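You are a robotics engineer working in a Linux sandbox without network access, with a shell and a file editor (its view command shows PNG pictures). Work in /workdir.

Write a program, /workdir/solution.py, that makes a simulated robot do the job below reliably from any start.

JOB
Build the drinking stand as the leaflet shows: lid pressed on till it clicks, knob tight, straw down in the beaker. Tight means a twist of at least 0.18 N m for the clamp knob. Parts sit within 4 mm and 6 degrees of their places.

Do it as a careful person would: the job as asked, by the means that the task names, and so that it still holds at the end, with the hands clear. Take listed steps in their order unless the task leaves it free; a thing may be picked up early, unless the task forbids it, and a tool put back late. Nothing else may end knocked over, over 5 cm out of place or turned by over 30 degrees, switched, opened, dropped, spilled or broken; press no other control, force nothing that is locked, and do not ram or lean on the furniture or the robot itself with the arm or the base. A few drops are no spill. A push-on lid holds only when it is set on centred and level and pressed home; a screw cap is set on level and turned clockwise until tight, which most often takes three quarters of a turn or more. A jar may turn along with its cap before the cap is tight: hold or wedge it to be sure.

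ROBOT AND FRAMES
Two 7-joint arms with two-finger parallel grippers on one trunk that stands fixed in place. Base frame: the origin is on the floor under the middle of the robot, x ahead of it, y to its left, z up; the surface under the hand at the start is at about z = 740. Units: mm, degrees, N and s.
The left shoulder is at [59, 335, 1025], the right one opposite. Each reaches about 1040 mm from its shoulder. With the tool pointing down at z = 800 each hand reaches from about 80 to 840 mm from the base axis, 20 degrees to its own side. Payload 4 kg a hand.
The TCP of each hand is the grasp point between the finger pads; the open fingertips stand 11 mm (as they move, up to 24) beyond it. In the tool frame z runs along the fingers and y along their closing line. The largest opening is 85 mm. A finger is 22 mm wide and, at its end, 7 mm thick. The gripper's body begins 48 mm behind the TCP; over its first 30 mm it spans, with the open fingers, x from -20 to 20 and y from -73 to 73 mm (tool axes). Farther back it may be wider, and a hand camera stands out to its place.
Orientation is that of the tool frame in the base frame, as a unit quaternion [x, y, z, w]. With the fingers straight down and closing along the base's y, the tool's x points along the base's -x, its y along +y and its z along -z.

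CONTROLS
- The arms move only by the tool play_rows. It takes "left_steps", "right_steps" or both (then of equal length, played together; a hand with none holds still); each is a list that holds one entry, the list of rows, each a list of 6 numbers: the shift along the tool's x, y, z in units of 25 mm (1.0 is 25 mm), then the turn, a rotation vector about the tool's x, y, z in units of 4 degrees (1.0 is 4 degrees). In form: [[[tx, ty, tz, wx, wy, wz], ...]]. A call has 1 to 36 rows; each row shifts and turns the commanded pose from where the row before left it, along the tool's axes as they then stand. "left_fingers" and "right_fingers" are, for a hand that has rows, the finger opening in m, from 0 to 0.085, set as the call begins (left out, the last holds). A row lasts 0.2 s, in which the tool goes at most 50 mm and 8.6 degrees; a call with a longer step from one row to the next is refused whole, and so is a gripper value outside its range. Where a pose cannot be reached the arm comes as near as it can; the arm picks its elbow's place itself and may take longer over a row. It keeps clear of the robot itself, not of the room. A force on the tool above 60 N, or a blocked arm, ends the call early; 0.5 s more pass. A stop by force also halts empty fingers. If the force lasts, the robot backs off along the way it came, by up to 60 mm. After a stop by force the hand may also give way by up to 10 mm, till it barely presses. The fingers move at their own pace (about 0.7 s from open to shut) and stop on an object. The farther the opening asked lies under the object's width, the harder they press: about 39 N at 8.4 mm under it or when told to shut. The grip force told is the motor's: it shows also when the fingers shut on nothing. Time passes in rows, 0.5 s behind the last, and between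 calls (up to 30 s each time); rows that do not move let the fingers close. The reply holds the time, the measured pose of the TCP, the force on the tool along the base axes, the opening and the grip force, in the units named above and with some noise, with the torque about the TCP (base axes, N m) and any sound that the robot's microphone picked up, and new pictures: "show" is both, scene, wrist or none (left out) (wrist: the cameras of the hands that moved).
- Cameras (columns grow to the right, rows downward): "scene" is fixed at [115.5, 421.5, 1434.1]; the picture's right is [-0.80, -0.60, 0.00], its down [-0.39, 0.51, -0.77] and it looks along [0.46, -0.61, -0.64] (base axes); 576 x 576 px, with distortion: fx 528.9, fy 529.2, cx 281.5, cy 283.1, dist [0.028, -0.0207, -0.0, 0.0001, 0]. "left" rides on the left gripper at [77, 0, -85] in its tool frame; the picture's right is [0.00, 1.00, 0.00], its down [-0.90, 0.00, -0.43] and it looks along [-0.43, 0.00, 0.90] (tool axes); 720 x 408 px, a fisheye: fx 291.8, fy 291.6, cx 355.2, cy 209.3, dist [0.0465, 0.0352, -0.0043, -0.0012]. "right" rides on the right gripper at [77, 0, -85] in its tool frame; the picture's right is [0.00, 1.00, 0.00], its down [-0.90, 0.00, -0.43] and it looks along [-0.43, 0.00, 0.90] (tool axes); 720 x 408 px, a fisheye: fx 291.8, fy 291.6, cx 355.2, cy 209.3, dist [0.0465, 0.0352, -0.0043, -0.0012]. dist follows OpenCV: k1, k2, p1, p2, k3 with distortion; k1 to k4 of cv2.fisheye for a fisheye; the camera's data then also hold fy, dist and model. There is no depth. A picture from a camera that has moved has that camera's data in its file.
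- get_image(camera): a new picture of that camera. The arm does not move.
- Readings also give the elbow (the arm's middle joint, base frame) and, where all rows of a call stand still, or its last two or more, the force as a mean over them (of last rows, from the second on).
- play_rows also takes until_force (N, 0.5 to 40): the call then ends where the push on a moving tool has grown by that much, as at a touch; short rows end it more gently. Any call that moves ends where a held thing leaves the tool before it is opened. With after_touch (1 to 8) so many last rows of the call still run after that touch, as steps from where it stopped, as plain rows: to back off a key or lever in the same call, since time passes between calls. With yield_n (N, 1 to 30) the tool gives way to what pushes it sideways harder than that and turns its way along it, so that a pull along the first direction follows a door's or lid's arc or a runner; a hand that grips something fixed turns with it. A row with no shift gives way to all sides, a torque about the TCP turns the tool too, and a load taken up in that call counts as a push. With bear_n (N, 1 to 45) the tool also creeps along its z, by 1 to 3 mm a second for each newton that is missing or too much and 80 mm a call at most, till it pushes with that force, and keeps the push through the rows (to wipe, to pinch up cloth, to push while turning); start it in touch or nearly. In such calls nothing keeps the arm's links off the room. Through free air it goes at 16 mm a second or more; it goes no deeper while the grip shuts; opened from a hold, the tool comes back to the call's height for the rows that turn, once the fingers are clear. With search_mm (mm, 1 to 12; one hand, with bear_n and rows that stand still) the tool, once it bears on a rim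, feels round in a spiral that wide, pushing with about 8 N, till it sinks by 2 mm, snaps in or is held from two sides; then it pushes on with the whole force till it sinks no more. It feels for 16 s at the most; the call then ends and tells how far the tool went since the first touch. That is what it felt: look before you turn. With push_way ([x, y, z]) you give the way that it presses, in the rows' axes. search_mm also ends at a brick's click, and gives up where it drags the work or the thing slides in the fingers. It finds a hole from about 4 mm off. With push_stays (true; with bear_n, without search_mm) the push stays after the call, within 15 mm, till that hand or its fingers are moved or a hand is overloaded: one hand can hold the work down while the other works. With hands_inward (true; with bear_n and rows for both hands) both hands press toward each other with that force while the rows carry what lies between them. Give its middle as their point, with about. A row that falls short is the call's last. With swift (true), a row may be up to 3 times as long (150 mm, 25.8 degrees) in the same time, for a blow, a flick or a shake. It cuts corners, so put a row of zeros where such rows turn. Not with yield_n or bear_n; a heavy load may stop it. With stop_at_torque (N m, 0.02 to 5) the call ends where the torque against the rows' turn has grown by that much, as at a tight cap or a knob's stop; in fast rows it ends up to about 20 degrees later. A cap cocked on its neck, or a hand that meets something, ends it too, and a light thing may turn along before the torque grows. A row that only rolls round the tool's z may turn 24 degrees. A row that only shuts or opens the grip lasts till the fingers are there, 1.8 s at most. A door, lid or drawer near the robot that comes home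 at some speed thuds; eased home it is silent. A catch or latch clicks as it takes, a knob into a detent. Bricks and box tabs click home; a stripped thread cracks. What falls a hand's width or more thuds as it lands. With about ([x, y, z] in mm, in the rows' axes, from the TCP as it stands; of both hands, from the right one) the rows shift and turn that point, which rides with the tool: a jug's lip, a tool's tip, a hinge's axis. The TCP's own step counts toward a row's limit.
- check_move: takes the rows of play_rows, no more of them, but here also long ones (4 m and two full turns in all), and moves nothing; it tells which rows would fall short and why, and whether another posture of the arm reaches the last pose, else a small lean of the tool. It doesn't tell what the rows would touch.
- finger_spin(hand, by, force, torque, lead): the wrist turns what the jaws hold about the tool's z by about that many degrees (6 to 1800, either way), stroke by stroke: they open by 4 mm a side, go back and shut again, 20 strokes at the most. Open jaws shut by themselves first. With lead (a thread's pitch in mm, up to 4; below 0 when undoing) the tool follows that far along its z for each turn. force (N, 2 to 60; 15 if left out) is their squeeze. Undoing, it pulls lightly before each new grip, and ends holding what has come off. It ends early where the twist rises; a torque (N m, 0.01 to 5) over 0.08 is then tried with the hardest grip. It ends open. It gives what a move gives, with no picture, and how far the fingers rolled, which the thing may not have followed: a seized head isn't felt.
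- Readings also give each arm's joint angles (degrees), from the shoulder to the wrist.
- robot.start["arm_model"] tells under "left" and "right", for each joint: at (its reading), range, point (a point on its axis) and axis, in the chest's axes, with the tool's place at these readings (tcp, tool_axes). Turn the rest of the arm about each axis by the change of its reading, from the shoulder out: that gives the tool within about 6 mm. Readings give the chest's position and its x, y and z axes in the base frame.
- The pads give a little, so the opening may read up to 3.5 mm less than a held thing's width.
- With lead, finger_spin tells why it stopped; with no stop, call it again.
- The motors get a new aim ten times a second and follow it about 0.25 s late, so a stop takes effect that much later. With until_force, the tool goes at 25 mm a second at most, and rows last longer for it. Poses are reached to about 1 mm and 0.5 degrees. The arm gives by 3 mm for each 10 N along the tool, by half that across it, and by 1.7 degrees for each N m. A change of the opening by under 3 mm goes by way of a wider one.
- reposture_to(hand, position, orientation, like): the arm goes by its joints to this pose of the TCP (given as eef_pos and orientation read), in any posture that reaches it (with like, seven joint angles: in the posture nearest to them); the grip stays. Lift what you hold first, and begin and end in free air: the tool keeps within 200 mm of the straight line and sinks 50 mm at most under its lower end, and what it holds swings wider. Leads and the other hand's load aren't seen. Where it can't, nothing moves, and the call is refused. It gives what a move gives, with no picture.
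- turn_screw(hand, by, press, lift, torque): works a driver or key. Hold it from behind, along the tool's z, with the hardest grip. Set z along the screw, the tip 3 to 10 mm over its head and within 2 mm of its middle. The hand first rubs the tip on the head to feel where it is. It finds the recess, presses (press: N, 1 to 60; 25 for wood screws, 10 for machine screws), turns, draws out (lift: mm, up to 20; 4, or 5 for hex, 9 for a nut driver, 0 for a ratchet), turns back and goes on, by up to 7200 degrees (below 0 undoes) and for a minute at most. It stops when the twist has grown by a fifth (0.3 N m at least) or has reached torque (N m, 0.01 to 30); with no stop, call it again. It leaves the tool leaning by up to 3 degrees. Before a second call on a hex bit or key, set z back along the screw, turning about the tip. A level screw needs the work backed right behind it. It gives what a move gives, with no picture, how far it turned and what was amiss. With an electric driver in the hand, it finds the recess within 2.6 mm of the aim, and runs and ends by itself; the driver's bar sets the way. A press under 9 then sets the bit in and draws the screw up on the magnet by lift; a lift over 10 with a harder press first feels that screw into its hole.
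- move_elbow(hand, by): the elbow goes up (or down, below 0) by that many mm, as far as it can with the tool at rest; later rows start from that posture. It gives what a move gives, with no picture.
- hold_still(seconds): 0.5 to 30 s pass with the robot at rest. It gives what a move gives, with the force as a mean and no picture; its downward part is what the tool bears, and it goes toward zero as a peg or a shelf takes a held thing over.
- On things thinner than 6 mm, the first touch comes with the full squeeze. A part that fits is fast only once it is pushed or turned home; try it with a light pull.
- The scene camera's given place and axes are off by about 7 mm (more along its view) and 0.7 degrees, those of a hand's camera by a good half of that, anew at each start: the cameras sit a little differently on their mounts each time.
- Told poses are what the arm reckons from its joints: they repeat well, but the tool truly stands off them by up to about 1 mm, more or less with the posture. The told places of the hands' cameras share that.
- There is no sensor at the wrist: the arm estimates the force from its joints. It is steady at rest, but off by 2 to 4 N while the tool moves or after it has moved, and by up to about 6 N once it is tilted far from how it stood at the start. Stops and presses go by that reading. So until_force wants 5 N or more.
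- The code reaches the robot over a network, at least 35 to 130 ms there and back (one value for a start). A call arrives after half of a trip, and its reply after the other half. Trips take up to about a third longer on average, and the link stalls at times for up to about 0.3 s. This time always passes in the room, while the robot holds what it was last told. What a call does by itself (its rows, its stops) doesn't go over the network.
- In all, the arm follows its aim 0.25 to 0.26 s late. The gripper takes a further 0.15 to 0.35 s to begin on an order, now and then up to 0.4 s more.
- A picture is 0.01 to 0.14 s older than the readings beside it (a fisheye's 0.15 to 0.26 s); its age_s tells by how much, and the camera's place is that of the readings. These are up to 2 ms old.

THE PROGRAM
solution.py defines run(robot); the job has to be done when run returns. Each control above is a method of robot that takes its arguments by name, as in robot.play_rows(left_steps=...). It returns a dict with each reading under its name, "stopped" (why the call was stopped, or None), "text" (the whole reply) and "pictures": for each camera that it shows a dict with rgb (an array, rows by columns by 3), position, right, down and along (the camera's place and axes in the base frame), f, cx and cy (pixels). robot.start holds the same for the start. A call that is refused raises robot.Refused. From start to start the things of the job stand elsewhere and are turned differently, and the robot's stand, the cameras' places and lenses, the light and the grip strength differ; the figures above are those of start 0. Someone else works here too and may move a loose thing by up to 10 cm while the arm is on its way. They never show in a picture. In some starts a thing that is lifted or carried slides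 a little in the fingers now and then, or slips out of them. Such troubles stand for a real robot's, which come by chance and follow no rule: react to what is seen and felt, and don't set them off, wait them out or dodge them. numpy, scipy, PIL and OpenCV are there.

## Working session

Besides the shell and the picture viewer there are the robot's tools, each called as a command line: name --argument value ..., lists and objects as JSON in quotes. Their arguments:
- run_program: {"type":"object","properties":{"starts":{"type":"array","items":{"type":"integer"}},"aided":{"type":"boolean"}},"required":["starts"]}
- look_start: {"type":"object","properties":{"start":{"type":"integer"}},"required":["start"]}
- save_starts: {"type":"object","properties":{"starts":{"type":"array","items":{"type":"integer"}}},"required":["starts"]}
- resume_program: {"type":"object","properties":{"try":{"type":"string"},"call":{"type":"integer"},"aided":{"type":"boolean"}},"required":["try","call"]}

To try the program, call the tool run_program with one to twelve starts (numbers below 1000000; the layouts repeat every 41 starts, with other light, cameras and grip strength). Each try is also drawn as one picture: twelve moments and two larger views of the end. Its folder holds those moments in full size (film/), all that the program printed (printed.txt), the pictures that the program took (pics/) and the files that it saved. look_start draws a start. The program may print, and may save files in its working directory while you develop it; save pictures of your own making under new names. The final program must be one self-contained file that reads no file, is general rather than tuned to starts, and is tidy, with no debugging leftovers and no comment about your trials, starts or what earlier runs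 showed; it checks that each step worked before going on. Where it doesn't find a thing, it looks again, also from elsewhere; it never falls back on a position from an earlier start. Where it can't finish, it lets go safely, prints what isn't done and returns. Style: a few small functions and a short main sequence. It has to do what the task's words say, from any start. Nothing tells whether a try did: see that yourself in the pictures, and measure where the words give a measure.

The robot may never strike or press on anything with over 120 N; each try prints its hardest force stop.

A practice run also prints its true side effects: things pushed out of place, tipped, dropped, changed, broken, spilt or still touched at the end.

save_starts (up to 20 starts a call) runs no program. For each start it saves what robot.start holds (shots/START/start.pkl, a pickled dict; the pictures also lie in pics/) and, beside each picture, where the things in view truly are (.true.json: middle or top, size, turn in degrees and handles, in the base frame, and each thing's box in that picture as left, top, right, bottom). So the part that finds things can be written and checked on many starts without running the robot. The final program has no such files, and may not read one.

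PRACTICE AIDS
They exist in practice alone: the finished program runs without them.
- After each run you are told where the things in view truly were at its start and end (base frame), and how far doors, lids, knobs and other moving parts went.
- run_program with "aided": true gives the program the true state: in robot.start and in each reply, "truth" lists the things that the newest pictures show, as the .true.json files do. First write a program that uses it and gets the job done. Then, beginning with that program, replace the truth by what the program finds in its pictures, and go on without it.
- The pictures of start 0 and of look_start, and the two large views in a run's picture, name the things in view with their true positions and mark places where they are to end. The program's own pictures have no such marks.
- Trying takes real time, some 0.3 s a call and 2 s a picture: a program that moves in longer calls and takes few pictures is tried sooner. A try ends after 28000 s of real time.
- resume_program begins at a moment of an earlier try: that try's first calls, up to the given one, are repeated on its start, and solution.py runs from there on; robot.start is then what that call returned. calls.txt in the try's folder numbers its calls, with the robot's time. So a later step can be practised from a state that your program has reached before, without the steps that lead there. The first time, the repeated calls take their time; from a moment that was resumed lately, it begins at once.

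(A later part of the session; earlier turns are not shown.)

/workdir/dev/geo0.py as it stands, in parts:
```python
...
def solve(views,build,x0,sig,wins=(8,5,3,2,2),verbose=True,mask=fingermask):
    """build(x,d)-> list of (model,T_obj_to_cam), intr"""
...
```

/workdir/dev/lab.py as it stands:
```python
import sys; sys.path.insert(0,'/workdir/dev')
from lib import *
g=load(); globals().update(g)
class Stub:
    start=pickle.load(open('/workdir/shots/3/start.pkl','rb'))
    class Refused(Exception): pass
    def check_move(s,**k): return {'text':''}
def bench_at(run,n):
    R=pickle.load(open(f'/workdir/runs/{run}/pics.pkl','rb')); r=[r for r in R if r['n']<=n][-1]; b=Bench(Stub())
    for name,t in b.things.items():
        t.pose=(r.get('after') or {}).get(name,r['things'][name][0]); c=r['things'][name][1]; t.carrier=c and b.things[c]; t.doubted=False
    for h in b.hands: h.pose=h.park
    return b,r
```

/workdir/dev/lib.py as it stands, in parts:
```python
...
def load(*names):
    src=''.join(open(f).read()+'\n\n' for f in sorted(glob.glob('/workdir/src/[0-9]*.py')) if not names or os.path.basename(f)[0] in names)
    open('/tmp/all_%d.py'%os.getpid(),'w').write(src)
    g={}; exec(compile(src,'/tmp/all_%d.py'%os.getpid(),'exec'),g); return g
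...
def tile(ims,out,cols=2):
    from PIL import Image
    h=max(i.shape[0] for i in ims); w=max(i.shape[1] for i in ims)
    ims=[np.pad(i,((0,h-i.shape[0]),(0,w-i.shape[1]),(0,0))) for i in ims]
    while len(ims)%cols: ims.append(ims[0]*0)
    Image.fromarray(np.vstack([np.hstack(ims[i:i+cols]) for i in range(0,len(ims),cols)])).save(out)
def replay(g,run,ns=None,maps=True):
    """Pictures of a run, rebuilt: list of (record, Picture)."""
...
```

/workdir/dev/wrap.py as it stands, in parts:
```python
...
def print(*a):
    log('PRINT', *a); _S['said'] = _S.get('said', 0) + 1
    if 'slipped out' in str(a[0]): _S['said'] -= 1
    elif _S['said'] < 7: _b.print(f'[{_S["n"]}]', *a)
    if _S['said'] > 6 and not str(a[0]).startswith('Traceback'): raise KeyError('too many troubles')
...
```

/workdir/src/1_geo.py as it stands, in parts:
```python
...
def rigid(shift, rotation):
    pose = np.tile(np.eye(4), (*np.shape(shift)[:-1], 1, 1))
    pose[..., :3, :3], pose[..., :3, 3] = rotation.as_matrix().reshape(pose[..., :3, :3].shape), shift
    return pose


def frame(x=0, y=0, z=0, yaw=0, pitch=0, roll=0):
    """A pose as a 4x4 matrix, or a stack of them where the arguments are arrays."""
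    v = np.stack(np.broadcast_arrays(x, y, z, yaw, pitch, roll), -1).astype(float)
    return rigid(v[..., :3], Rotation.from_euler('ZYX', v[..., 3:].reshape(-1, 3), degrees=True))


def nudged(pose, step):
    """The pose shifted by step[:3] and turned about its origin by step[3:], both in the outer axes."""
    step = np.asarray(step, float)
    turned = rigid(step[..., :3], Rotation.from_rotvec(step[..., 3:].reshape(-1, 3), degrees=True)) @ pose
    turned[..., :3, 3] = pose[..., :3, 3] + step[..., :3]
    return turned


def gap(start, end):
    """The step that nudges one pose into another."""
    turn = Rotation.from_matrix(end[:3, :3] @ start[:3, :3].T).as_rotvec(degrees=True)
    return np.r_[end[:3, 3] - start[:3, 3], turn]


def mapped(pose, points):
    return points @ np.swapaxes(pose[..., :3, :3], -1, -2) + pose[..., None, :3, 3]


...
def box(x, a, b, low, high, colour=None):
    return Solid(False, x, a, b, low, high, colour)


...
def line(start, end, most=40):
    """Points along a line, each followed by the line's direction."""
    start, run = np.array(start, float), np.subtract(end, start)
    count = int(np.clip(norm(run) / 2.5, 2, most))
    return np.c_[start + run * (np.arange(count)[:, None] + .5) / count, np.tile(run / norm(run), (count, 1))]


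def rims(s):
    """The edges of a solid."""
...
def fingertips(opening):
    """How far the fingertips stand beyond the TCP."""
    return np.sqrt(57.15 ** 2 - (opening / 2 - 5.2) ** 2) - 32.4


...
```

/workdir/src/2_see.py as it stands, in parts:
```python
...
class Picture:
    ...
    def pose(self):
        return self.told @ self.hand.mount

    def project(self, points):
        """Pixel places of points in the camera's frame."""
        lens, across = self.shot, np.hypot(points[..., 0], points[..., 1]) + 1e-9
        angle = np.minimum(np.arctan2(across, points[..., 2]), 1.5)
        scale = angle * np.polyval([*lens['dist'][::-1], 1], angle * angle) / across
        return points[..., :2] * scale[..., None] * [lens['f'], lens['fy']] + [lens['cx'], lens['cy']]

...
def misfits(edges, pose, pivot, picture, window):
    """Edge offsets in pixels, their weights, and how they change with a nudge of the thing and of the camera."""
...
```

```bash
cd /workdir; grep -hE "FORCED|LANDED" runs/022_start1[3-6]/log.txt runs/021_start11/log.txt| grep beaker; grep -h "mount" runs/02[012]*/log.txt | awk '$4>3' | cut -c1-80 | head -50 > /tmp/mounts; dev/L 022_start13 0 190 'at (left|right)|check|reposture|TOUCH|touch' 150 | grep -v "play_rows" | cut -c1-150
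```

```text
[265] FORCED DROP beaker [539.9 -78.1 933.7]
[267] LANDED beaker ([411.0, -118.0, 766.0], 88)
[158] FORCED DROP beaker [515.2 255.9 935.9]
[160] LANDED beaker ([472.0, 302.0, 767.0], 88)
[211] FORCED DROP beaker [559.7 -18.4 913.7]
[213] LANDED beaker ([561.0, -19.0, 808.0], 0)
[157] FORCED DROP beaker [ 640.3 -225.9  975.2]
[159] LANDED beaker ([136.0, -320.0, 27.0], 88)
[488] FORCED DROP beaker [368.   36.4 931.3]
[490] LANDED beaker ([243.0, -95.0, 62.0], 101)
[31] mount left 3 [ 1.82 1.55 -4.44 -0.33 0.14 0.19]
[31] mount right 3 [ 2.15 2.34 1.86 -0.55 0.23 -0.26]
[31] find leaflet DOUBT None None None 1.26/0.68 1.26/0.67 n322
[31] find block None [ 727.3 -254.1 740. ] [-0. 0. 1.] 1.09/0.58 n1123
[31] find base None [608.9 -39.3 740. ] [-0. -0. 1.] 1.10/0.61 n2574
[31] find post block [ 729.7 -224.4 745. ] [ 0. -0. 1.] 0.33/0.27 1.13/0.62 0.25/0.15 n1077
[31] find ring None [539.6 342.8 740. ] [ 0. -0. 1.] 1.30/0.63 n1673
[31] find spacer None [595.9 57.3 740. ] [0. 0. 1.] 1.21/0.59 0.93/0.32 1.21/0.57 0.84/0.43 0.75/0.31 n1044
[31] find beaker None [429.3 144.5 740. ] [-0. 0. 1.] 1.06/0.54 n1057
[31] find lid None [593.8 160.6 740. ] [-0. 0. 1.] 1.21/0.57 n958
[31] find guide None [ 426.1 -512.5 740. ] [0. 0. 1.] 0.68/0.30 1.17/0.58 0.95/0.43 1.17/0.58 n1052
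[31] find knob None [ 558.8 -534.3 740. ] [-0. 0. 1.] 1.23/0.56 1.03/0.41 1.02/0.36 1.04/0.39 1.19/0.50 n337
[31] find straw block [ 724.8 -289. 744. ] [-0. -0. 1.] 1.08/0.66 0.13/0.05 n332
[57] find leaflet DOUBT None None None 1.01/0.51 0.84/0.33 1.05/0.53 n363
[57] find block None [ 727. -254.6 740. ] [-0. -0. 1.] 1.19/0.63 n846
[57] find base None [608.3 -39.1 740. ] [-0. 0. 1.] 1.13/0.65 n2215
[57] find post block [ 730. -224.7 745. ] [0. 0. 1.] 0.34/0.29 1.21/0.66 0.36/0.17 n777
[57] find ring None [539.9 342.8 740. ] [-0. -0. 1.] 1.33/0.65 n1433
[57] find spacer None [596.1 57.3 740. ] [0. 0. 1.] 1.20/0.59 n899
[57] find beaker None [429.3 144.5 740. ] [-0. 0. 1.] 1.18/0.61 n854
[57] find lid None [594. 160.6 740. ] [-0. -0. 1.] 1.29/0.63 n757
[57] find guide None [ 426.3 -510.9 740. ] [0. 0. 1.] 1.11/0.55 n1049
[57] find knob None [ 559.1 -534.3 740. ] [-0. 0. 1.] 1.22/0.59 n334
[57] find straw block [ 724.4 -289.5 744. ] [-0. -0. 1.] 1.21/0.70 0.14/0.11 n282
[83] find leaflet DOUBT None None None 0.76/0.31 0.72/0.33 0.69/0.27 0.73/0.31 n270
[83] find block None [ 727.2 -254.5 740. ] [-0. -0. 1.] 1.12/0.57 n979
[83] find base None [608.4 -39. 740. ] [-0. 0. 1.] 1.12/0.63 n2282
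[83] find post block [ 729.4 -224.5 745. ] [0. 0. 1.] 0.30/0.23 1.23/0.62 0.29/0.13 n938
[83] find ring None [539.8 343.1 740. ] [0. 0. 1.] 1.40/0.70 n1432
[83] find spacer None [595.3 57. 740. ] [0. 0. 1.] 1.09/0.49 n946
[83] find beaker None [429.2 144.8 740. ] [-0. 0. 1.] 1.23/0.65 n525
[83] find lid None [594. 160.8 740. ] [-0. -0. 1.] 1.24/0.59 n922
[83] find guide None [ 426.2 -513.2 740. ] [0. 0. 1.] 1.25/0.61 n1044
[83] find knob None [ 559.3 -535. 740. ] [-0. 0. 1.] 1.27/0.57 n334
[83] find straw DOUBT block [ 724.5 -289.4 744. ] [-0. -0. 1.] 1.06/0.56 0.14/0.05 n206
[96] mount right 6 [ 1.93 4.43 -3.84 -0.33 0.14 -0.12]
[111] mount left 6 [ 1.81 0.25 -5.93 -0.5 0.16 0.15]
[115] PLAN post right cost 11 onto base take [ 723.2 -223.9 878.4 -184.9 40. 0. ] put [608.5 -45.2 886.4 -89.5 40. 0. ]
[119] see post 1.42/0.78 n164 ERR [ 1.2 -0.1 0.2] yaw -0.2 
[119] see block 1.28/0.69 n131 ERR [ 1.7 -0.6 -0.2] yaw 0.0 
[123] see post 1.36/0.66 n61 ERR [-0.3 -0.5 0.2] yaw 0.4 
[123] see block 1.14/0.75 0.93/0.68 0.78/0.55 n68 ERR [ 1. -1.7 -0.1] yaw 0.5 
[130] see post held 1.03/0.51 1.09/0.58 1.10/0.58 1.07/0.55 1.01/0.53 n44 ERR [ 0.3 -0.9 1.7] yaw 0.0 slid 0.8
[130] see base 0.88/0.71 0.45/0.11 0.46/0.22 0.47/0.23 0.86/0.68 n52 ERR [ 1.8 -1.4 0. ] yaw -0.2 
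[133] see post held 1.02/0.51 1.10/0.61 1.11/0.61 1.06/0.57 1.01/0.55 n43 ERR [ 1.2 -1.3 -2.2] yaw -0.5 slid 3.7
[133] see base 0.91/0.66 0.59/0.30 0.46/0.04 0.42/0.15 0.91/0.66 n47 ERR [ 1.9 -1.1 0. ] yaw -0.1 
[135] lower post 20.0
[138] see post held 0.92/0.43 1.11/0.61 1.06/0.56 1.01/0.54 0.97/0.50 n44 ERR [ 0.5 -1.5 -1.6] yaw 0.0 tilt1 slid 1.3
[138] see base 0.97/0.67 0.42/0.22 0.43/0.14 0.41/0.14 n54 ERR [ 1.7 -1.2 0. ] yaw -0.4 
[140] lower post 20.9
[143] see post held 0.99/0.48 1.22/0.67 1.19/0.66 1.18/0.65 1.15/0.63 n78 ERR [ 1.3 -1.9 -1.7] yaw -0.4 tilt2 slid 2.3
[143] see base 0.95/0.69 0.43/0.19 0.62/0.41 0.30/0.09 0.86/0.60 n38 ERR [ 1.6 -1.7 0. ] yaw -0.0 
[145] lower post -1.4
[149] see base 0.92/0.64 0.61/0.28 0.62/0.28 0.45/0.16 0.63/0.15 n193 ERR [ 1.9 -0.7 0. ] yaw 0.4 
[149] seated post True 1.21/0.76 n164 ERR [ 1.4 -0.4 0.2] yaw 0.5 rel [-0.1 -0.1 0. -0. 0. 0. ]
[153] PLAN ring left cost 49 onto None take [563.5 326.3 767.7 144.7 -0. 0. ] put [ 428.4 -206.1 767.7 131.7 0. 0. ]
[157] see ring 1.37/0.65 n333 ERR [ 1.1 -0.8 -0. ] yaw -0.1 
[161] see ring 1.21/0.51 n328 ERR [ 0.8 -1. -0. ] yaw -0.2 
[168] see ring held 1.15/0.51 1.34/0.68 1.08/0.41 1.00/0.38 0.66/0.28 n221 ERR [ 0.7 -0.6 0.7] yaw -0.3 slid 2.0
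[171] see ring held 1.34/0.67 1.34/0.67 1.12/0.49 1.00/0.38 0.75/0.24 n216 ERR [ 0.2 -1.1 0.5] yaw -0.4 tilt1 slid 0.4
[173] lower ring -0.2
[177] see ring 1.39/0.67 n330 ERR [ 0.7 -0.7 0. ] yaw -0.2 
[181] PLAN ring right cost 31 onto post take [ 433.6 -211.8 767.8 -228.2 -30. -0. ] put [ 611.7 -77.3 811.8 -269.5 -30. 0. ]
[185] see ring 1.27/0.58 n328 ERR [1.6 1.4 0. ] yaw 0.2 
[189] see ring 0.97/0.34 1.00/0.37 0.97/0.34 n309 ERR [2.3 0.3 0. ] yaw 0.6 
```

```bash
cd /workdir; dev/L 022_start13 190 262 'check|reposture' 150 | cut -c1-150; python3 dev/show.py 022_start13 15,19,23,27 1
```

```text
[195] at right [ 613. -77. 985. -270. -30. 0.] J [ -4. 42. -26. 69. -13. 65. -101.] tw -122
[196] see ring held 0.88/0.37 1.12/0.63 0.60/0.18 0.39/0.14 0.34/0.25 n213 ERR [ 0.9 -0.9 3. ] yaw 0.7 slid 2.8
[196] see post 1.29/0.58 n86 ERR [1.3 1.6 0.2] yaw 0.2 
[196] see base 1.04/0.71 0.65/0.25 0.77/0.34 n101 ERR [2.1 1.1 0. ] yaw 0.2 
[198] at right [ 611. -75. 963. -270. -30. 0.] J [ -4. 43. -28. 72. -12. 61. -101.] tw -124
[199] see ring held 1.07/0.58 1.11/0.62 0.76/0.28 0.54/0.18 0.35/0.12 n211 ERR [ 0.9 -1.6 2.2] yaw 0.0 slid 0.3
[199] see post 1.20/0.59 n44 ERR [1.3 1.4 0.2] yaw 0.1 
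[199] see base 1.07/0.71 0.71/0.34 0.39/0.12 0.46/0.15 0.74/0.38 n86 ERR [2.1 1. 0. ] yaw 0.2 
[201] play_rows right [611.7 -74.8 943.1] op 12.0 F [0.9, 1.0, 1.4] TOUCH []
[201] lower ring 133.8
[203] at right [ 611. -75. 963. -271. -31. 1.] J [ -4. 43. -27. 71. -13. 62. -100.] tw -124
[204] see ring held 1.11/0.61 1.11/0.63 0.80/0.29 0.52/0.18 0.37/0.18 n210 ERR [ 0.4 -1.1 3. ] yaw 0.1 tilt1 slid 0.4
[204] see post 1.21/0.60 n44 ERR [1.3 1.4 0.2] yaw 0.3 
[204] see base 1.15/0.76 0.74/0.34 0.46/0.12 0.52/0.17 0.79/0.38 n87 ERR [2.1 1.1 0. ] yaw 0.3 
[206] play_rows right [611.2 -72.9 942.9] op 12.0 F [0.3, 0.2, 1.1] TOUCH []
[206] lower ring 133.7
[208] at right [ 611. -75. 964. -270. -30. 1.] J [ -3. 43. -27. 71. -13. 62. -100.] tw -124
[209] see ring held 1.04/0.54 1.12/0.62 0.96/0.45 0.57/0.18 0.34/0.17 n210 ERR [ 1. -1.2 1.8] yaw 0.3 slid 0.6
[209] see post 1.24/0.64 n45 ERR [1.4 1.1 0.2] yaw 0.1 
[209] see base 1.09/0.74 0.39/0.13 0.75/0.34 0.47/0.17 0.73/0.35 n84 ERR [2.2 0.9 0. ] yaw 0.2 
[211] play_rows right [611.9 -74.5 942.3] op 12.0 F [1.2, 0.5, -0.1] TOUCH []
[211] lower ring 132.6
[213] at right [ 613. -76. 964. -270. -30. 1.] J [ -3. 43. -26. 71. -13. 62. -100.] tw -124
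[214] see ring held 1.07/0.56 1.14/0.63 0.74/0.24 0.51/0.15 0.36/0.18 n212 ERR [ 1. -1.1 2.5] yaw 0.3 tilt1 slid 0.2
[214] see post 1.22/0.63 n45 ERR [1.3 1.3 0.2] yaw 0.3 
[214] see base 1.06/0.70 0.42/0.11 0.72/0.35 0.55/0.18 0.73/0.36 n86 ERR [2.1 1.2 0. ] yaw 0.3 
[216] play_rows right [612. -77.7 811.8] op 12.0 F [0.3, -2.1, 2.1] TOUCH []
[216] lower ring 2.2
[219] at right [ 613. -112. 868. -270. -31. 1.] J [ -8. 49. -26. 79. -14. 51. -90.] tw -122
[220] see base 1.06/0.58 0.45/0.09 1.01/0.53 1.05/0.57 n266 ERR [1.7 0.7 0. ] yaw 0.3 
[220] seated ring True 1.14/0.44 n301 ERR [2. 1.2 2. ] yaw 1.0 tilt3 rel [-0.2 -0.5 0. -0. 0. -1.3]
[224] PLAN spacer right cost 7 onto post take [ 593.9 56.2 830.2 -149.1 10. 0. ] put [610.9 -40.8 890.2 -89.7 10. 0. ]
[227] at right [ 584. 51. 894. -149. 10. -0.] J [ 19. 52. -38. 65. 35. 64. -26.] tw -27
[228] see spacer 1.54/0.81 n205 ERR [ 0.2 0.7 -0. ] yaw 0.0 
[231] at right [ 594. 56. 829. -142. 10. 0.] J [ 19. 57. -38. 66. 38. 57. -20.] tw -20
[232] see spacer 1.28/0.62 n175 ERR [0.7 0.3 0. ] yaw 0.3 
[238] at right [ 611. -39. 1049. -89. 10. 0.] J [ 7. 51. -57. 42. 34. 94. 48.] tw 54
[239] see spacer held 1.14/0.64 1.21/0.70 1.10/0.62 0.95/0.49 0.90/0.45 n128 ERR [ 0.2 -0.9 0.3] yaw -0.1 slid 2.1
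[239] see post 1.13/0.63 n97 ERR [0.6 1.2 0.2] yaw 2.0 
[239] see base 1.16/0.78 0.74/0.32 0.76/0.33 n190 ERR [0.7 1.5 0. ] yaw 0.6 
[241] at right [ 609. -38. 1028. -91. 10. -0.] J [ 5. 51. -57. 46. 34. 90. 46.] tw 51
[242] see spacer held 1.14/0.59 1.24/0.66 1.13/0.59 1.12/0.59 0.95/0.42 n126 ERR [ 0.3 -0.1 2. ] yaw 0.9 slid 2.8
[242] see post 1.08/0.72 n86 ERR [0.9 1. 0.2] yaw 2.2 
[242] see base 1.16/0.75 0.77/0.32 0.76/0.31 n200 ERR [1.1 1.8 0. ] yaw 0.7 
[244] play_rows right [610.1 -40.2 890.6] op 24.5 F [0.7, 0.2, 1.6] TOUCH []
[244] lower spacer 2.7
[247] at right [610. -51. 954. -90. 10. -0.] J [ 1. 54. -55. 58. 34. 78. 45.] tw 48
[248] see base 1.06/0.70 0.52/0.19 0.73/0.35 0.73/0.35 n272 ERR [0.7 0.9 0. ] yaw 0.2 
[248] seated spacer True 1.13/0.65 n126 ERR [0.8 0. 0. ] yaw -0.2 rel [ 1.1 0.2 -0. -0. 0. -0.4]
[252] PLAN beaker right cost 9 onto base take [429.1 143.1 841.6 -93.6 10. 0. ] put [ 609.9 -118.4 853.6 -119.8 10. 0. ]
[255] at right [428. 132. 905. -94. 10. -0.] J [ 24. 48. -48. 76. 33. 61. 14.] tw 13
[256] see beaker 1.26/0.70 n234 ERR [ 0.3 -0.9 0. ] 
[259] at right [428. 142. 841. -94. 10. -0.] J [ 26. 53. -45. 78. 37. 54. 11.] tw 12
[260] see beaker 0.93/0.48 0.72/0.26 0.87/0.43 0.81/0.32 0.93/0.47 n241 ERR [ 0.6 -1.4 0. ] 
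```

View /tmp/m.png

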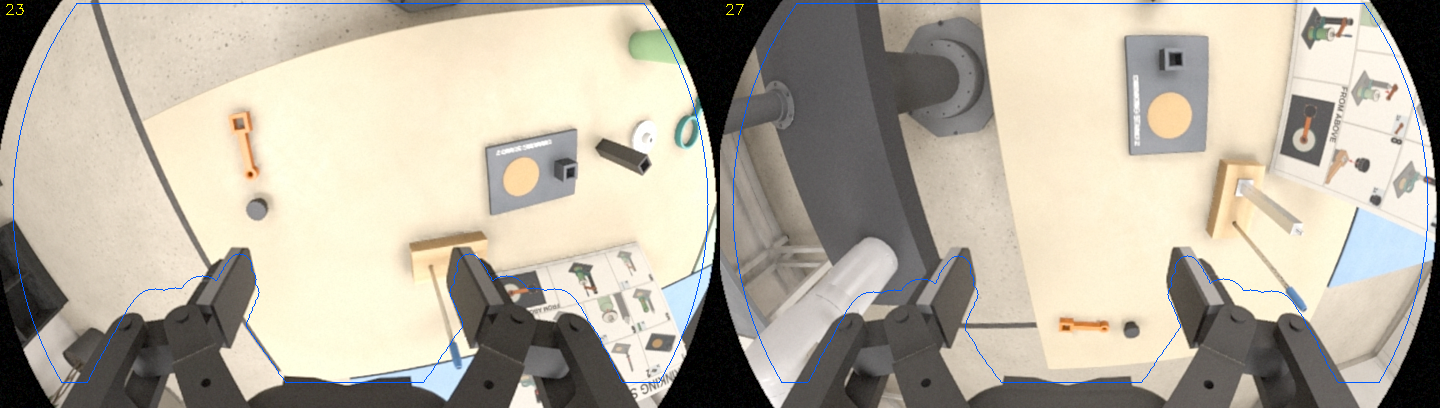

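```bash
cd /workdir; cat > /tmp/s.py <<'EOF'
import sys; sys.path.insert(0,"/workdir/dev")
from lab import *
import cv2
ims=[]
for run,n in (('022_start13',23),('020_start5',23)):
    R=pickle.load(open(f'/workdir/runs/{run}/pics.pkl','rb')); r0=[r for r in R if r['side']=='right']; 
    (r,p),=replay(g,run,[r0[0]['n']]); p.hand.mount=r0[-1]['mount']; print(r['opening'],fingertips(r['opening']))
    im=(255*(p.shot['rgb']/255.)**.55).astype(np.uint8); sc=4; im=cv2.resize(im,None,fx=sc,fy=sc,interpolation=cv2.INTER_CUBIC)
    for s in (-1,1):
        E=np.vstack(rims(box(0,11,3.5,-37.5,0,'black')))[:,:3]+[0,s*(r['opening']/2+3.5),fingertips(r['opening'])]
        for q in p.project(mapped(inv(p.pose)@p.hand.pose,E)):
            u,v=np.round((q+.5)*sc-.5).astype(int); im[v:v+2,u:u+2]=(255,0,255)
    ims+=[im[230*sc:360*sc,150*sc:290*sc],im[230*sc:360*sc,420*sc:560*sc]]
tile(ims,'/tmp/m.png',2)
EOF
python3 /tmp/s.py
```

```text
85.2 10.812989945154222
85.2 10.812989945154222
```

View /tmp/m.png

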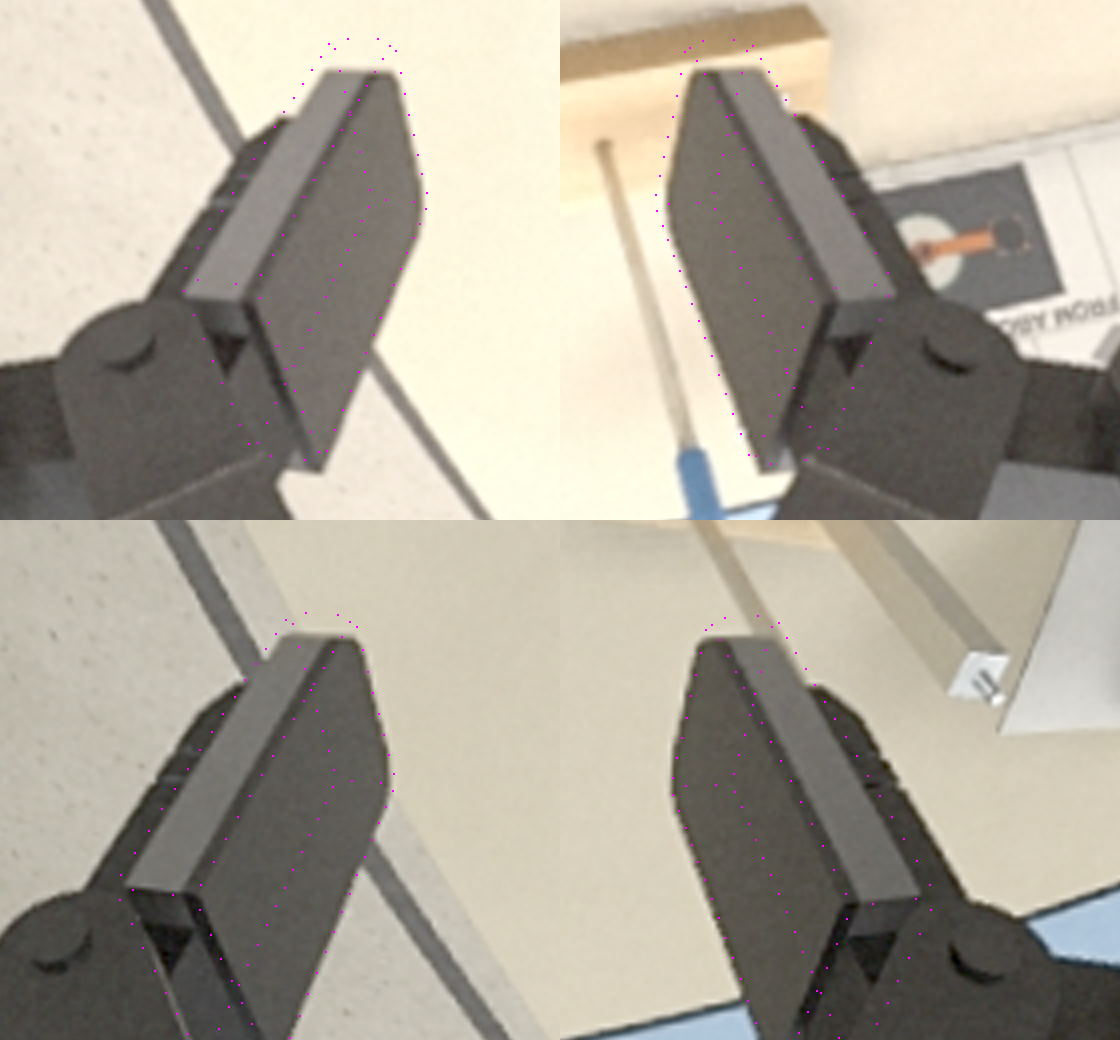

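```bash
cd /workdir; cat > /tmp/s.py <<'EOF'
import sys; sys.path.insert(0,"/workdir/dev")
from lab import *
def finger_edges(y,tip):
    E=[]
    for s in (-y,y):
        E+=[line((8,s,tip),(-8,s,tip)),line((-11,s,tip-3),(-11,s,tip-25)),line((11,s*1.04,tip),(11,s*1.14,tip),3),line((11,s*1.05,tip),(11,s*1.13,tip),3)]
    return np.vstack(E)
runs=sorted({r.split('_')[1]:r for r in sorted(os.listdir('/workdir/runs')) if r>='017'}.values())
out=[]
for run in runs:
    R=pickle.load(open(f'/workdir/runs/{run}/pics.pkl','rb'))
    for side in ('left','right'):
        r0=[r for r in R if r['side']==side]; P=[p for r,p in replay(g,run,[r['n'] for r in r0 if r['opening']>84.5][:6],False)]
        for p in P: p.hand.mount=r0[-1]['mount']
        E=finger_edges(42.5,8.3); step=np.zeros(6); prior=np.diag(np.array([5,5,5,.01,.01,1.])**-2.)
        for w in (10,6,4,3,2,2):
            o,wt,S=map(np.concatenate,zip(*[misfits(E,p.hand.pose@nudged(np.eye(4),step),p.hand.pose@frame(*step[:3]),p,w) for p in P])); S=S[:,:6]; ch=np.zeros(6)
            for _ in range(6):
                left=o-S@ch; T=S*(wt/(1+(4*left/w)**2))[:,None]; ch=np.linalg.solve(T.T@S+prior,T.T@o-prior@step)
            step+=ch
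        res=np.median(left.reshape(len(P),2,-1),0).mean(0); out.append(np.r_[step[[0,1,2,5]],np.median(abs(left))])
        print(run,side[0],out[-1],'mount',gap(np.eye(4),r0[-1]['mount']))
out=np.array(out); print(out.mean(0),out.std(0)); print(res)
EOF
python3 /tmp/s.py
```

```text
017_start3 l [-2.2   0.13  2.21 -0.18  0.43] mount [ 1.07  1.4   6.42  0.24 -0.07 -0.17]
017_start3 r [-0.97  0.32  0.    0.17  0.86] mount [ 0.95  6.58  2.88 -0.15 -0.26 -0.18]
019_start2 l [ 0.96  0.04  1.58 -0.02  0.31] mount [ 0.38  2.68  1.42  0.1   0.01 -0.04]
019_start2 r [-0.37  0.09 -0.76  0.04  1.19] mount [-0.55  2.25  3.91  0.28 -0.15  0.4 ]
019_start4 l [ 0.59  0.11  2.09 -0.03  0.3 ] mount [ 1.56  3.59  2.48 -0.25  0.01 -0.28]
019_start4 r [-0.86  1.11  0.62 -0.07  0.71] mount [-5.74  3.39  1.25 -0.19 -0.23  0.18]
020_start0 l [ 0.09  0.05  2.11 -0.05  0.28] mount [ 0.23 -0.84  1.46 -0.21 -0.14 -0.17]
020_start0 r [-1.27  0.    0.05  0.01  0.57] mount [ 0.64 -0.86 -0.42 -0.17 -0.08 -0.3 ]
020_start1 l [0.11 0.45 0.62 0.85 0.68] mount [-0.73 -0.25  0.87  0.3   0.08  0.27]
020_start1 r [-0.34  0.61  3.67 -0.07  0.48] mount [ 0.71 -1.48 -5.85  0.02  0.1  -0.32]
020_start5 l [ 0.72 -0.68 -0.19 -1.73  0.35] mount [-3.25 -2.24  2.09 -0.21 -0.14 -0.04]
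020_start5 r [-1.67  0.52  1.87  0.23  0.62] mount [ 3.46  0.67  5.26 -0.1   0.19 -0.02]
020_start6 l [-1.79 -0.19  0.67 -0.24  0.6 ] mount [ 0.12 -3.08  1.9  -0.13 -0.41 -0.19]
020_start6 r [-1.45  0.57  1.58 -0.07  0.99] mount [-1.48  0.26 -1.93 -0.32  0.5   0.01]
020_start7 l [ 0.75  0.91  1.28 -0.07  0.4 ] mount [-1.67  0.15  1.29 -0.14  0.21  0.18]
020_start7 r [-0.92  0.22  1.41  0.46  0.97] mount [ 4.24  0.19  1.43 -0.72  0.14 -0.06]
020_start8 l [ 1.05  0.62  1.1  -0.05  0.2 ] mount [ 4.24  0.24  3.72  0.11  0.06 -0.  ]
020_start8 r [-0.95  0.69  0.52  0.12  0.64] mount [-0.19  3.56  4.9   0.35 -0.11  0.34]
021_start10 l [ 0.78 -0.6  -0.53 -1.8   0.43] mount [ 2.25 -3.32  5.58 -0.32  0.02 -0.63]
021_start10 r [-2.01  0.41  1.59 -0.29  0.98] mount [-1.07 -2.61 -9.56 -0.34  0.14 -0.38]
021_start11 l [-0.37  1.01 -0.54 -0.41  0.5 ] mount [ 3.01 -1.24 -5.18 -0.2   0.14 -0.49]
021_start11 r [ 0.1   0.43  1.09 -0.38  0.63] mount [ 0.49  0.74  3.84 -0.08  0.56  0.04]
021_start12 l [ 0.27  1.46 -0.31  1.71  0.46] mount [ 1.08  0.04 -3.08 -0.09  0.28 -0.09]
021_start12 r [-0.85 -0.18  1.    0.    0.67] mount [ 0.24  1.12  1.33 -0.25 -0.61  0.13]
021_start9 l [ 0.61 -0.63  0.77 -1.27  0.77] mount [-1.69  2.06  5.45 -0.3   0.19  0.25]
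021_start9 r [-1.09 -0.02  1.25  0.37  0.94] mount [-1.25 -2.31  2.21 -0.1   0.23  0.11]
022_start13 l [ 1.17  0.89 -1.31  1.36  0.34] mount [ 1.81  0.25 -5.93 -0.5   0.16  0.15]
022_start13 r [ 0.05  0.57 -0.56 -0.36  0.58] mount [ 1.93  4.43 -3.84 -0.33  0.14 -0.12]
022_start14 l [ 0.53  0.33  1.1  -0.15  0.36] mount [-1.25  1.4   6.05 -0.32  0.19  0.7 ]
022_start14 r [ 0.04  0.31 -1.7  -0.72  0.7 ] mount [ 1.29  7.85 -0.73 -0.04  0.11 -0.31]
022_start15 l [0.64 0.24 2.13 0.01 0.29] mount [ 2.52  4.09 -1.01 -0.53 -0.31 -0.06]
022_start15 r [-1.59  0.43  1.73 -0.32  0.72] mount [-0.3   0.41  2.04  0.24  0.14  0.56]
022_start16 l [-0.99 -0.37 -0.59 -0.09  1.02] mount [ 0.39  0.82 -3.81  0.    0.49  0.22]
022_start16 r [ 0.18  0.29 -0.76  0.1   0.47] mount [ 2.22  5.08 -0.33  0.08 -0.07 -0.41]
[-0.32  0.3   0.73 -0.09  0.6 ] [0.95 0.48 1.17 0.66 0.25]
[-0.27 -0.17  0.07 -0.25 -0.29  0.29  0.   -0.09 -0.07 -0.2   0.03 -0.03 -0.02 -0.05 -0.63  0.03 -0.59  0.04]
```

```bash
cd /workdir; cat > /tmp/s2.py <<'EOF'
import sys; sys.path.insert(0,"/workdir/dev")
from lab import *
import cv2
ims=[]
for run in ('020_start8','021_start10'):
  R=pickle.load(open(f'/workdir/runs/{run}/pics.pkl','rb'))
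  for side in ('left','right'):
    r0=[r for r in R if r['side']==side]; P=replay(g,run,[r['n'] for r in r0 if r['opening']>84.5][:6],False); p=P[0][1]; p.hand.mount=r0[-1]['mount']; r=P[0][0]
    print({k:np.round(v,3) for k,v in r['shot'].items() if k in('f','fy','cx','cy','dist')},(inv(p.hand.pose)@p.told)[:3,3],r['opening'])
    im=np.median([q.shot['rgb'] for _,q in P],0); im=(255*(im/255.)**.55).astype(np.uint8); sc=5; im=cv2.resize(im,None,fx=sc,fy=sc,interpolation=cv2.INTER_CUBIC)
    for s in (-1,1):
        E=np.vstack(rims(box(0,11,3.5,-35,0,'black')))[:,:3]+[0,s*46,8.3]
        for q in p.project(mapped(inv(p.pose)@p.hand.pose,E)):
            u,v=np.round((q+.5)*sc-.5).astype(int); im[v:v+2,u:u+2]=(255,0,255)
        c=p.project(mapped(inv(p.pose)@p.hand.pose,np.array([[0,s*46,-3.]])))[0].astype(int); ims.append(im[(c[1]-45)*sc:(c[1]+35)*sc,(c[0]-32)*sc:(c[0]+32)*sc])
tile(ims,'/tmp/m.png',4)
EOF
python3 /tmp/s2.py
```

```text
{'f': np.float64(291.8), 'cx': np.float64(355.2), 'cy': np.float64(209.3), 'fy': np.float64(291.6), 'dist': array([ 0.05,  0.04, -0.  , -0.  ])} [ 76.85   0.15 -84.95] 85.2
{'f': np.float64(291.8), 'cx': np.float64(355.2), 'cy': np.float64(209.3), 'fy': np.float64(291.6), 'dist': array([ 0.05,  0.04, -0.  , -0.  ])} [ 76.39  -0.17 -84.15] 85.2
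{'f': np.float64(291.8), 'cx': np.float64(355.2), 'cy': np.float64(209.3), 'fy': np.float64(291.6), 'dist': array([ 0.05,  0.04, -0.  , -0.  ])} [ 76.49   0.16 -85.21] 85.2
{'f': np.float64(291.8), 'cx': np.float64(355.2), 'cy': np.float64(209.3), 'fy': np.float64(291.6), 'dist': array([ 0.05,  0.04, -0.  , -0.  ])} [ 76.11  -0.51 -83.32] 85.2
```

View /tmp/m.png

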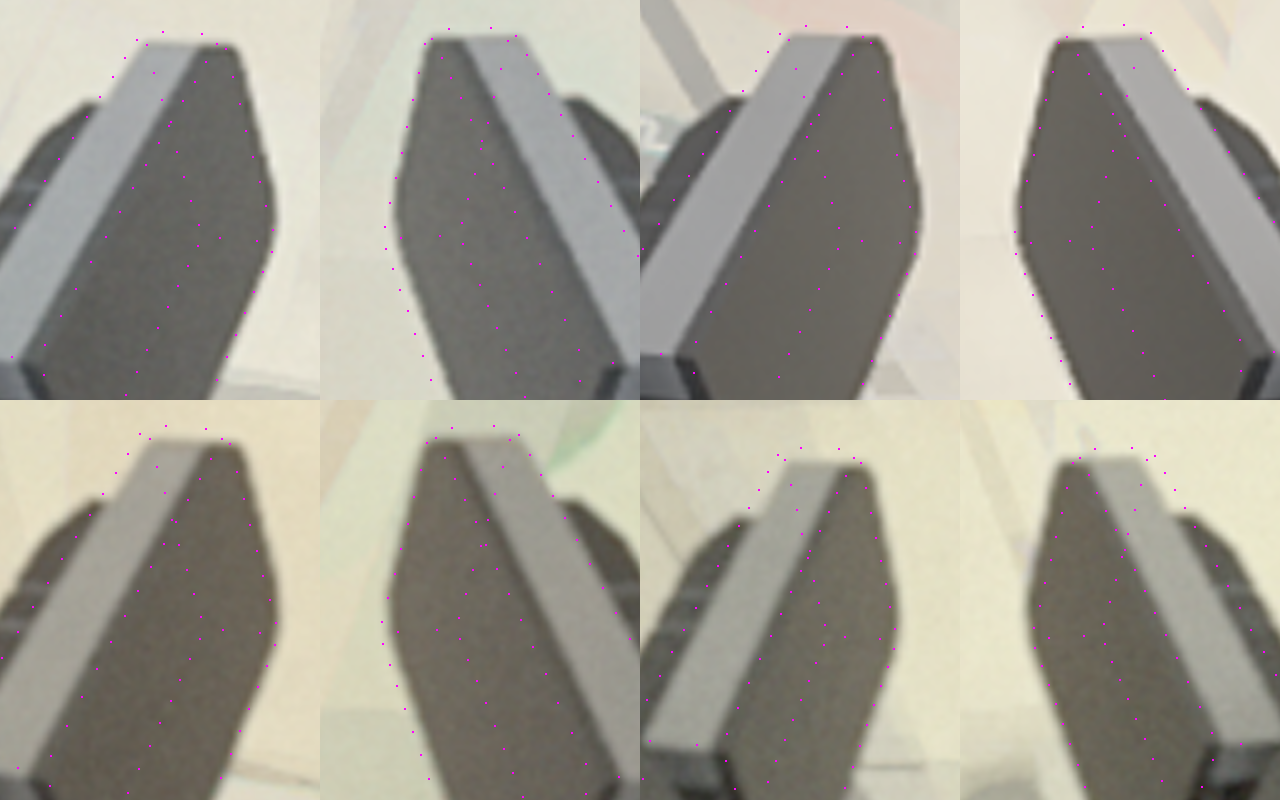

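```bash
cd /workdir; cat > /tmp/s2.py <<'EOF'
import sys; sys.path.insert(0,"/workdir/dev")
from lab import *
for run in ('020_start8','021_start10','022_start13'):
  R=pickle.load(open(f'/workdir/runs/{run}/pics.pkl','rb'))
  for side in ('left','right'):
    D=[];N=[]
    for r in R:
        if r['side']!=side: continue
        s=r['shot']; told=rigid(s['position'],Rotation.from_matrix(np.transpose([s['right'],s['down'],s['along']]))); D.append(inv(r['pose'])@told); N.append(r['n'])
    G=np.array([gap(D[-1],d) for d in D]); G-=np.median(G,0); e=norm(G[:,:3],axis=1)
    print(run,side,np.median([d[:3,3] for d in D],0),'std',G.std(0),'p50,90,max',np.percentile(e,[50,90,100]),[(n,round(x,1)) for n,x in zip(N,e.tolist()) if x>.6][:12])
print(R[0]['shot'].keys())
EOF
python3 /tmp/s2.py; sed -n 1,12p runs/022_start13/calls.txt | cut -c1-200
```

```text
020_start8 left [ 76.83  -0.07 -84.79] std [0.16 0.2  0.13 0.03 0.05 0.04] p50,90,max [0.27 0.41 0.48] []
020_start8 right [ 76.75   0.4  -84.2 ] std [0.35 0.32 0.21 0.06 0.05 0.05] p50,90,max [0.42 0.75 1.19] [(23, 0.7), (35, 0.7), (43, 1.1), (94, 0.6), (105, 0.8), (108, 1.2), (114, 0.7), (158, 0.7), (196, 0.8), (212, 0.7), (265, 0.8), (273, 0.7)]
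021_start10 left [ 76.78   0.05 -84.93] std [0.18 0.18 0.17 0.06 0.06 0.05] p50,90,max [0.3  0.42 0.54] []
021_start10 right [ 76.09   0.3  -83.28] std [0.48 0.46 0.18 0.04 0.07 0.05] p50,90,max [0.74 1.01 1.16] [(19, 0.8), (27, 1.0), (31, 0.8), (39, 0.7), (93, 0.7), (101, 0.9), (119, 0.8), (123, 0.8), (127, 0.8), (145, 0.8), (153, 1.0), (171, 1.0)]
022_start13 left [ 76.87   0.05 -84.94] std [0.22 0.2  0.16 0.09 0.13 0.05] p50,90,max [0.28 0.46 0.72] [(70, 0.7), (415, 0.6), (795, 0.7)]
022_start13 right [ 76.96   0.35 -84.13] std [0.51 0.42 0.18 0.11 0.1  0.05] p50,90,max [0.63 0.93 1.19] [(23, 1.0), (31, 0.9), (49, 1.0), (57, 0.9), (75, 0.6), (83, 0.7), (88, 0.9), (96, 0.7), (119, 0.6), (123, 0.6), (130, 0.9), (133, 0.7)]
dict_keys(['position', 'right', 'down', 'along', 'f', 'cx', 'cy', 'fy', 'dist', 'model', 'age_s'])
1 0.2 s check_move
2 2.0 s play_rows
3 6.2 s reposture_to
4 6.3 s check_move
5 7.7 s play_rows
6 20.6 s reposture_to
7 20.7 s check_move
8 23.0 s play_rows
9 24.1 s hold_still
10 24.2 s get_image
11 24.4 s check_move
12 27.4 s play_rows
```

```bash
cd /workdir; cat > /tmp/s2.py <<'EOF'
import sys; sys.path.insert(0,"/workdir/dev")
from lab import *
for run in ('020_start0','020_start5','020_start8','021_start10','022_start13','022_start14'):
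  R=pickle.load(open(f'/workdir/runs/{run}/pics.pkl','rb'))
  for side in ('left','right'):
    Q=[r for r in R if r['side']==side]
    A=np.vstack([np.c_[r['pose'][:3,:3],np.eye(3)] for r in Q]); y=np.concatenate([r['shot']['position']-r['pose'][:3,3] for r in Q])
    x=np.linalg.lstsq(A,y,rcond=None)[0]; D=np.array([r['shot']['position']-mapped(r['pose'],np.array([[77,0,-85.]]))[0] for r in Q])
    print(run,side,'tool',x[:3],'base',x[3:],'res',(A@x-y).reshape(-1,3).std(0),'| base only',D.mean(0),D.std(0))
EOF
python3 /tmp/s2.py; python3 -c "
import json;print(json.load(open('/workdir/start0/pics/000_right.json')));print(json.load(open('/workdir/start0/pics/000_left.json')))"
```

```text
020_start0 left tool [ 76.96  -0.06 -84.77] base [-0.11  0.24  0.23] res [0.04 0.15 0.14] | base only [-0.08  0.26  0.  ] [0.06 0.16 0.14]
020_start0 right tool [ 76.86   0.   -84.37] base [-0.3  -0.68 -0.26] res [0.16 0.13 0.18] | base only [-0.32 -0.73 -0.88] [0.17 0.21 0.17]
020_start5 left tool [ 76.85   0.01 -84.84] base [-0.04  0.04  0.01] res [0.14 0.15 0.15] | base only [-0.1   0.13 -0.15] [0.15 0.17 0.15]
020_start5 right tool [ 76.81  -0.05 -84.6 ] base [ 0.56 -0.38 -0.45] res [0.16 0.17 0.19] | base only [ 0.5  -0.43 -0.83] [0.17 0.26 0.19]
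020_start8 left tool [ 76.89  -0.1  -87.85] base [-0.11  0.1  -3.06] res [0.16 0.17 0.13] | base only [-0.07  0.19 -0.21] [0.18 0.19 0.13]
020_start8 right tool [ 76.88   0.04 -84.68] base [ 0.3  -0.39 -0.5 ] res [0.19 0.15 0.18] | base only [ 0.29 -0.43 -0.82] [0.19 0.2  0.18]
021_start10 left tool [ 76.85   0.02 -72.86] base [-0.02  0.11 12.07] res [0.17 0.15 0.17] | base only [-0.04  0.16 -0.07] [0.21 0.19 0.17]
021_start10 right tool [ 76.48   0.01 -74.83] base [ 0.26 -0.61  8.45] res [0.16 0.19 0.18] | base only [ 0.22 -0.82 -1.71] [0.41 0.35 0.18]
022_start13 left tool [ 76.88  -0.   -84.56] base [-0.15  0.02  0.4 ] res [0.17 0.18 0.16] | base only [-0.14  0.09 -0.02] [0.21 0.19 0.18]
022_start13 right tool [ 76.82   0.02 -84.64] base [ 0.68  0.04 -0.51] res [0.15 0.17 0.15] | base only [ 0.67  0.02 -0.86] [0.2  0.23 0.16]
022_start14 left tool [ 76.81   0.04 -84.6 ] base [-0.11 -0.05  0.39] res [0.2  0.19 0.18] | base only [-0.14 -0.01 -0.01] [0.22 0.24 0.18]
022_start14 right tool [ 78.04   0.01 -84.02] base [ 0.72  0.2  -0.56] res [0.17 0.16 0.16] | base only [ 1.05  0.6  -1.49] [0.72 0.62 0.29]
{'position': [423.3, -324.1, 1104.2], 'right': [-0.0007, 1.0, -0.001], 'down': [0.9016, 0.0011, 0.4326], 'along': [0.4326, -0.0007, -0.9016], 'f': 291.8, 'cx': 355.2, 'cy': 209.3, 'fy': 291.6, 'dist': [0.0465, 0.0352, -0.0043, -0.0012], 'model': 'fisheye', 'age_s': 0.171}
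{'position': [434.9, 183.5, 1129.7], 'right': [-0.0044, 1.0, -0.0], 'down': [0.9028, 0.004, 0.4298], 'along': [0.4298, 0.0019, -0.9029], 'f': 291.8, 'cx': 355.2, 'cy': 209.3, 'fy': 291.6, 'dist': [0.0465, 0.0352, -0.0043, -0.0012], 'model': 'fisheye', 'age_s': 0.216}
```

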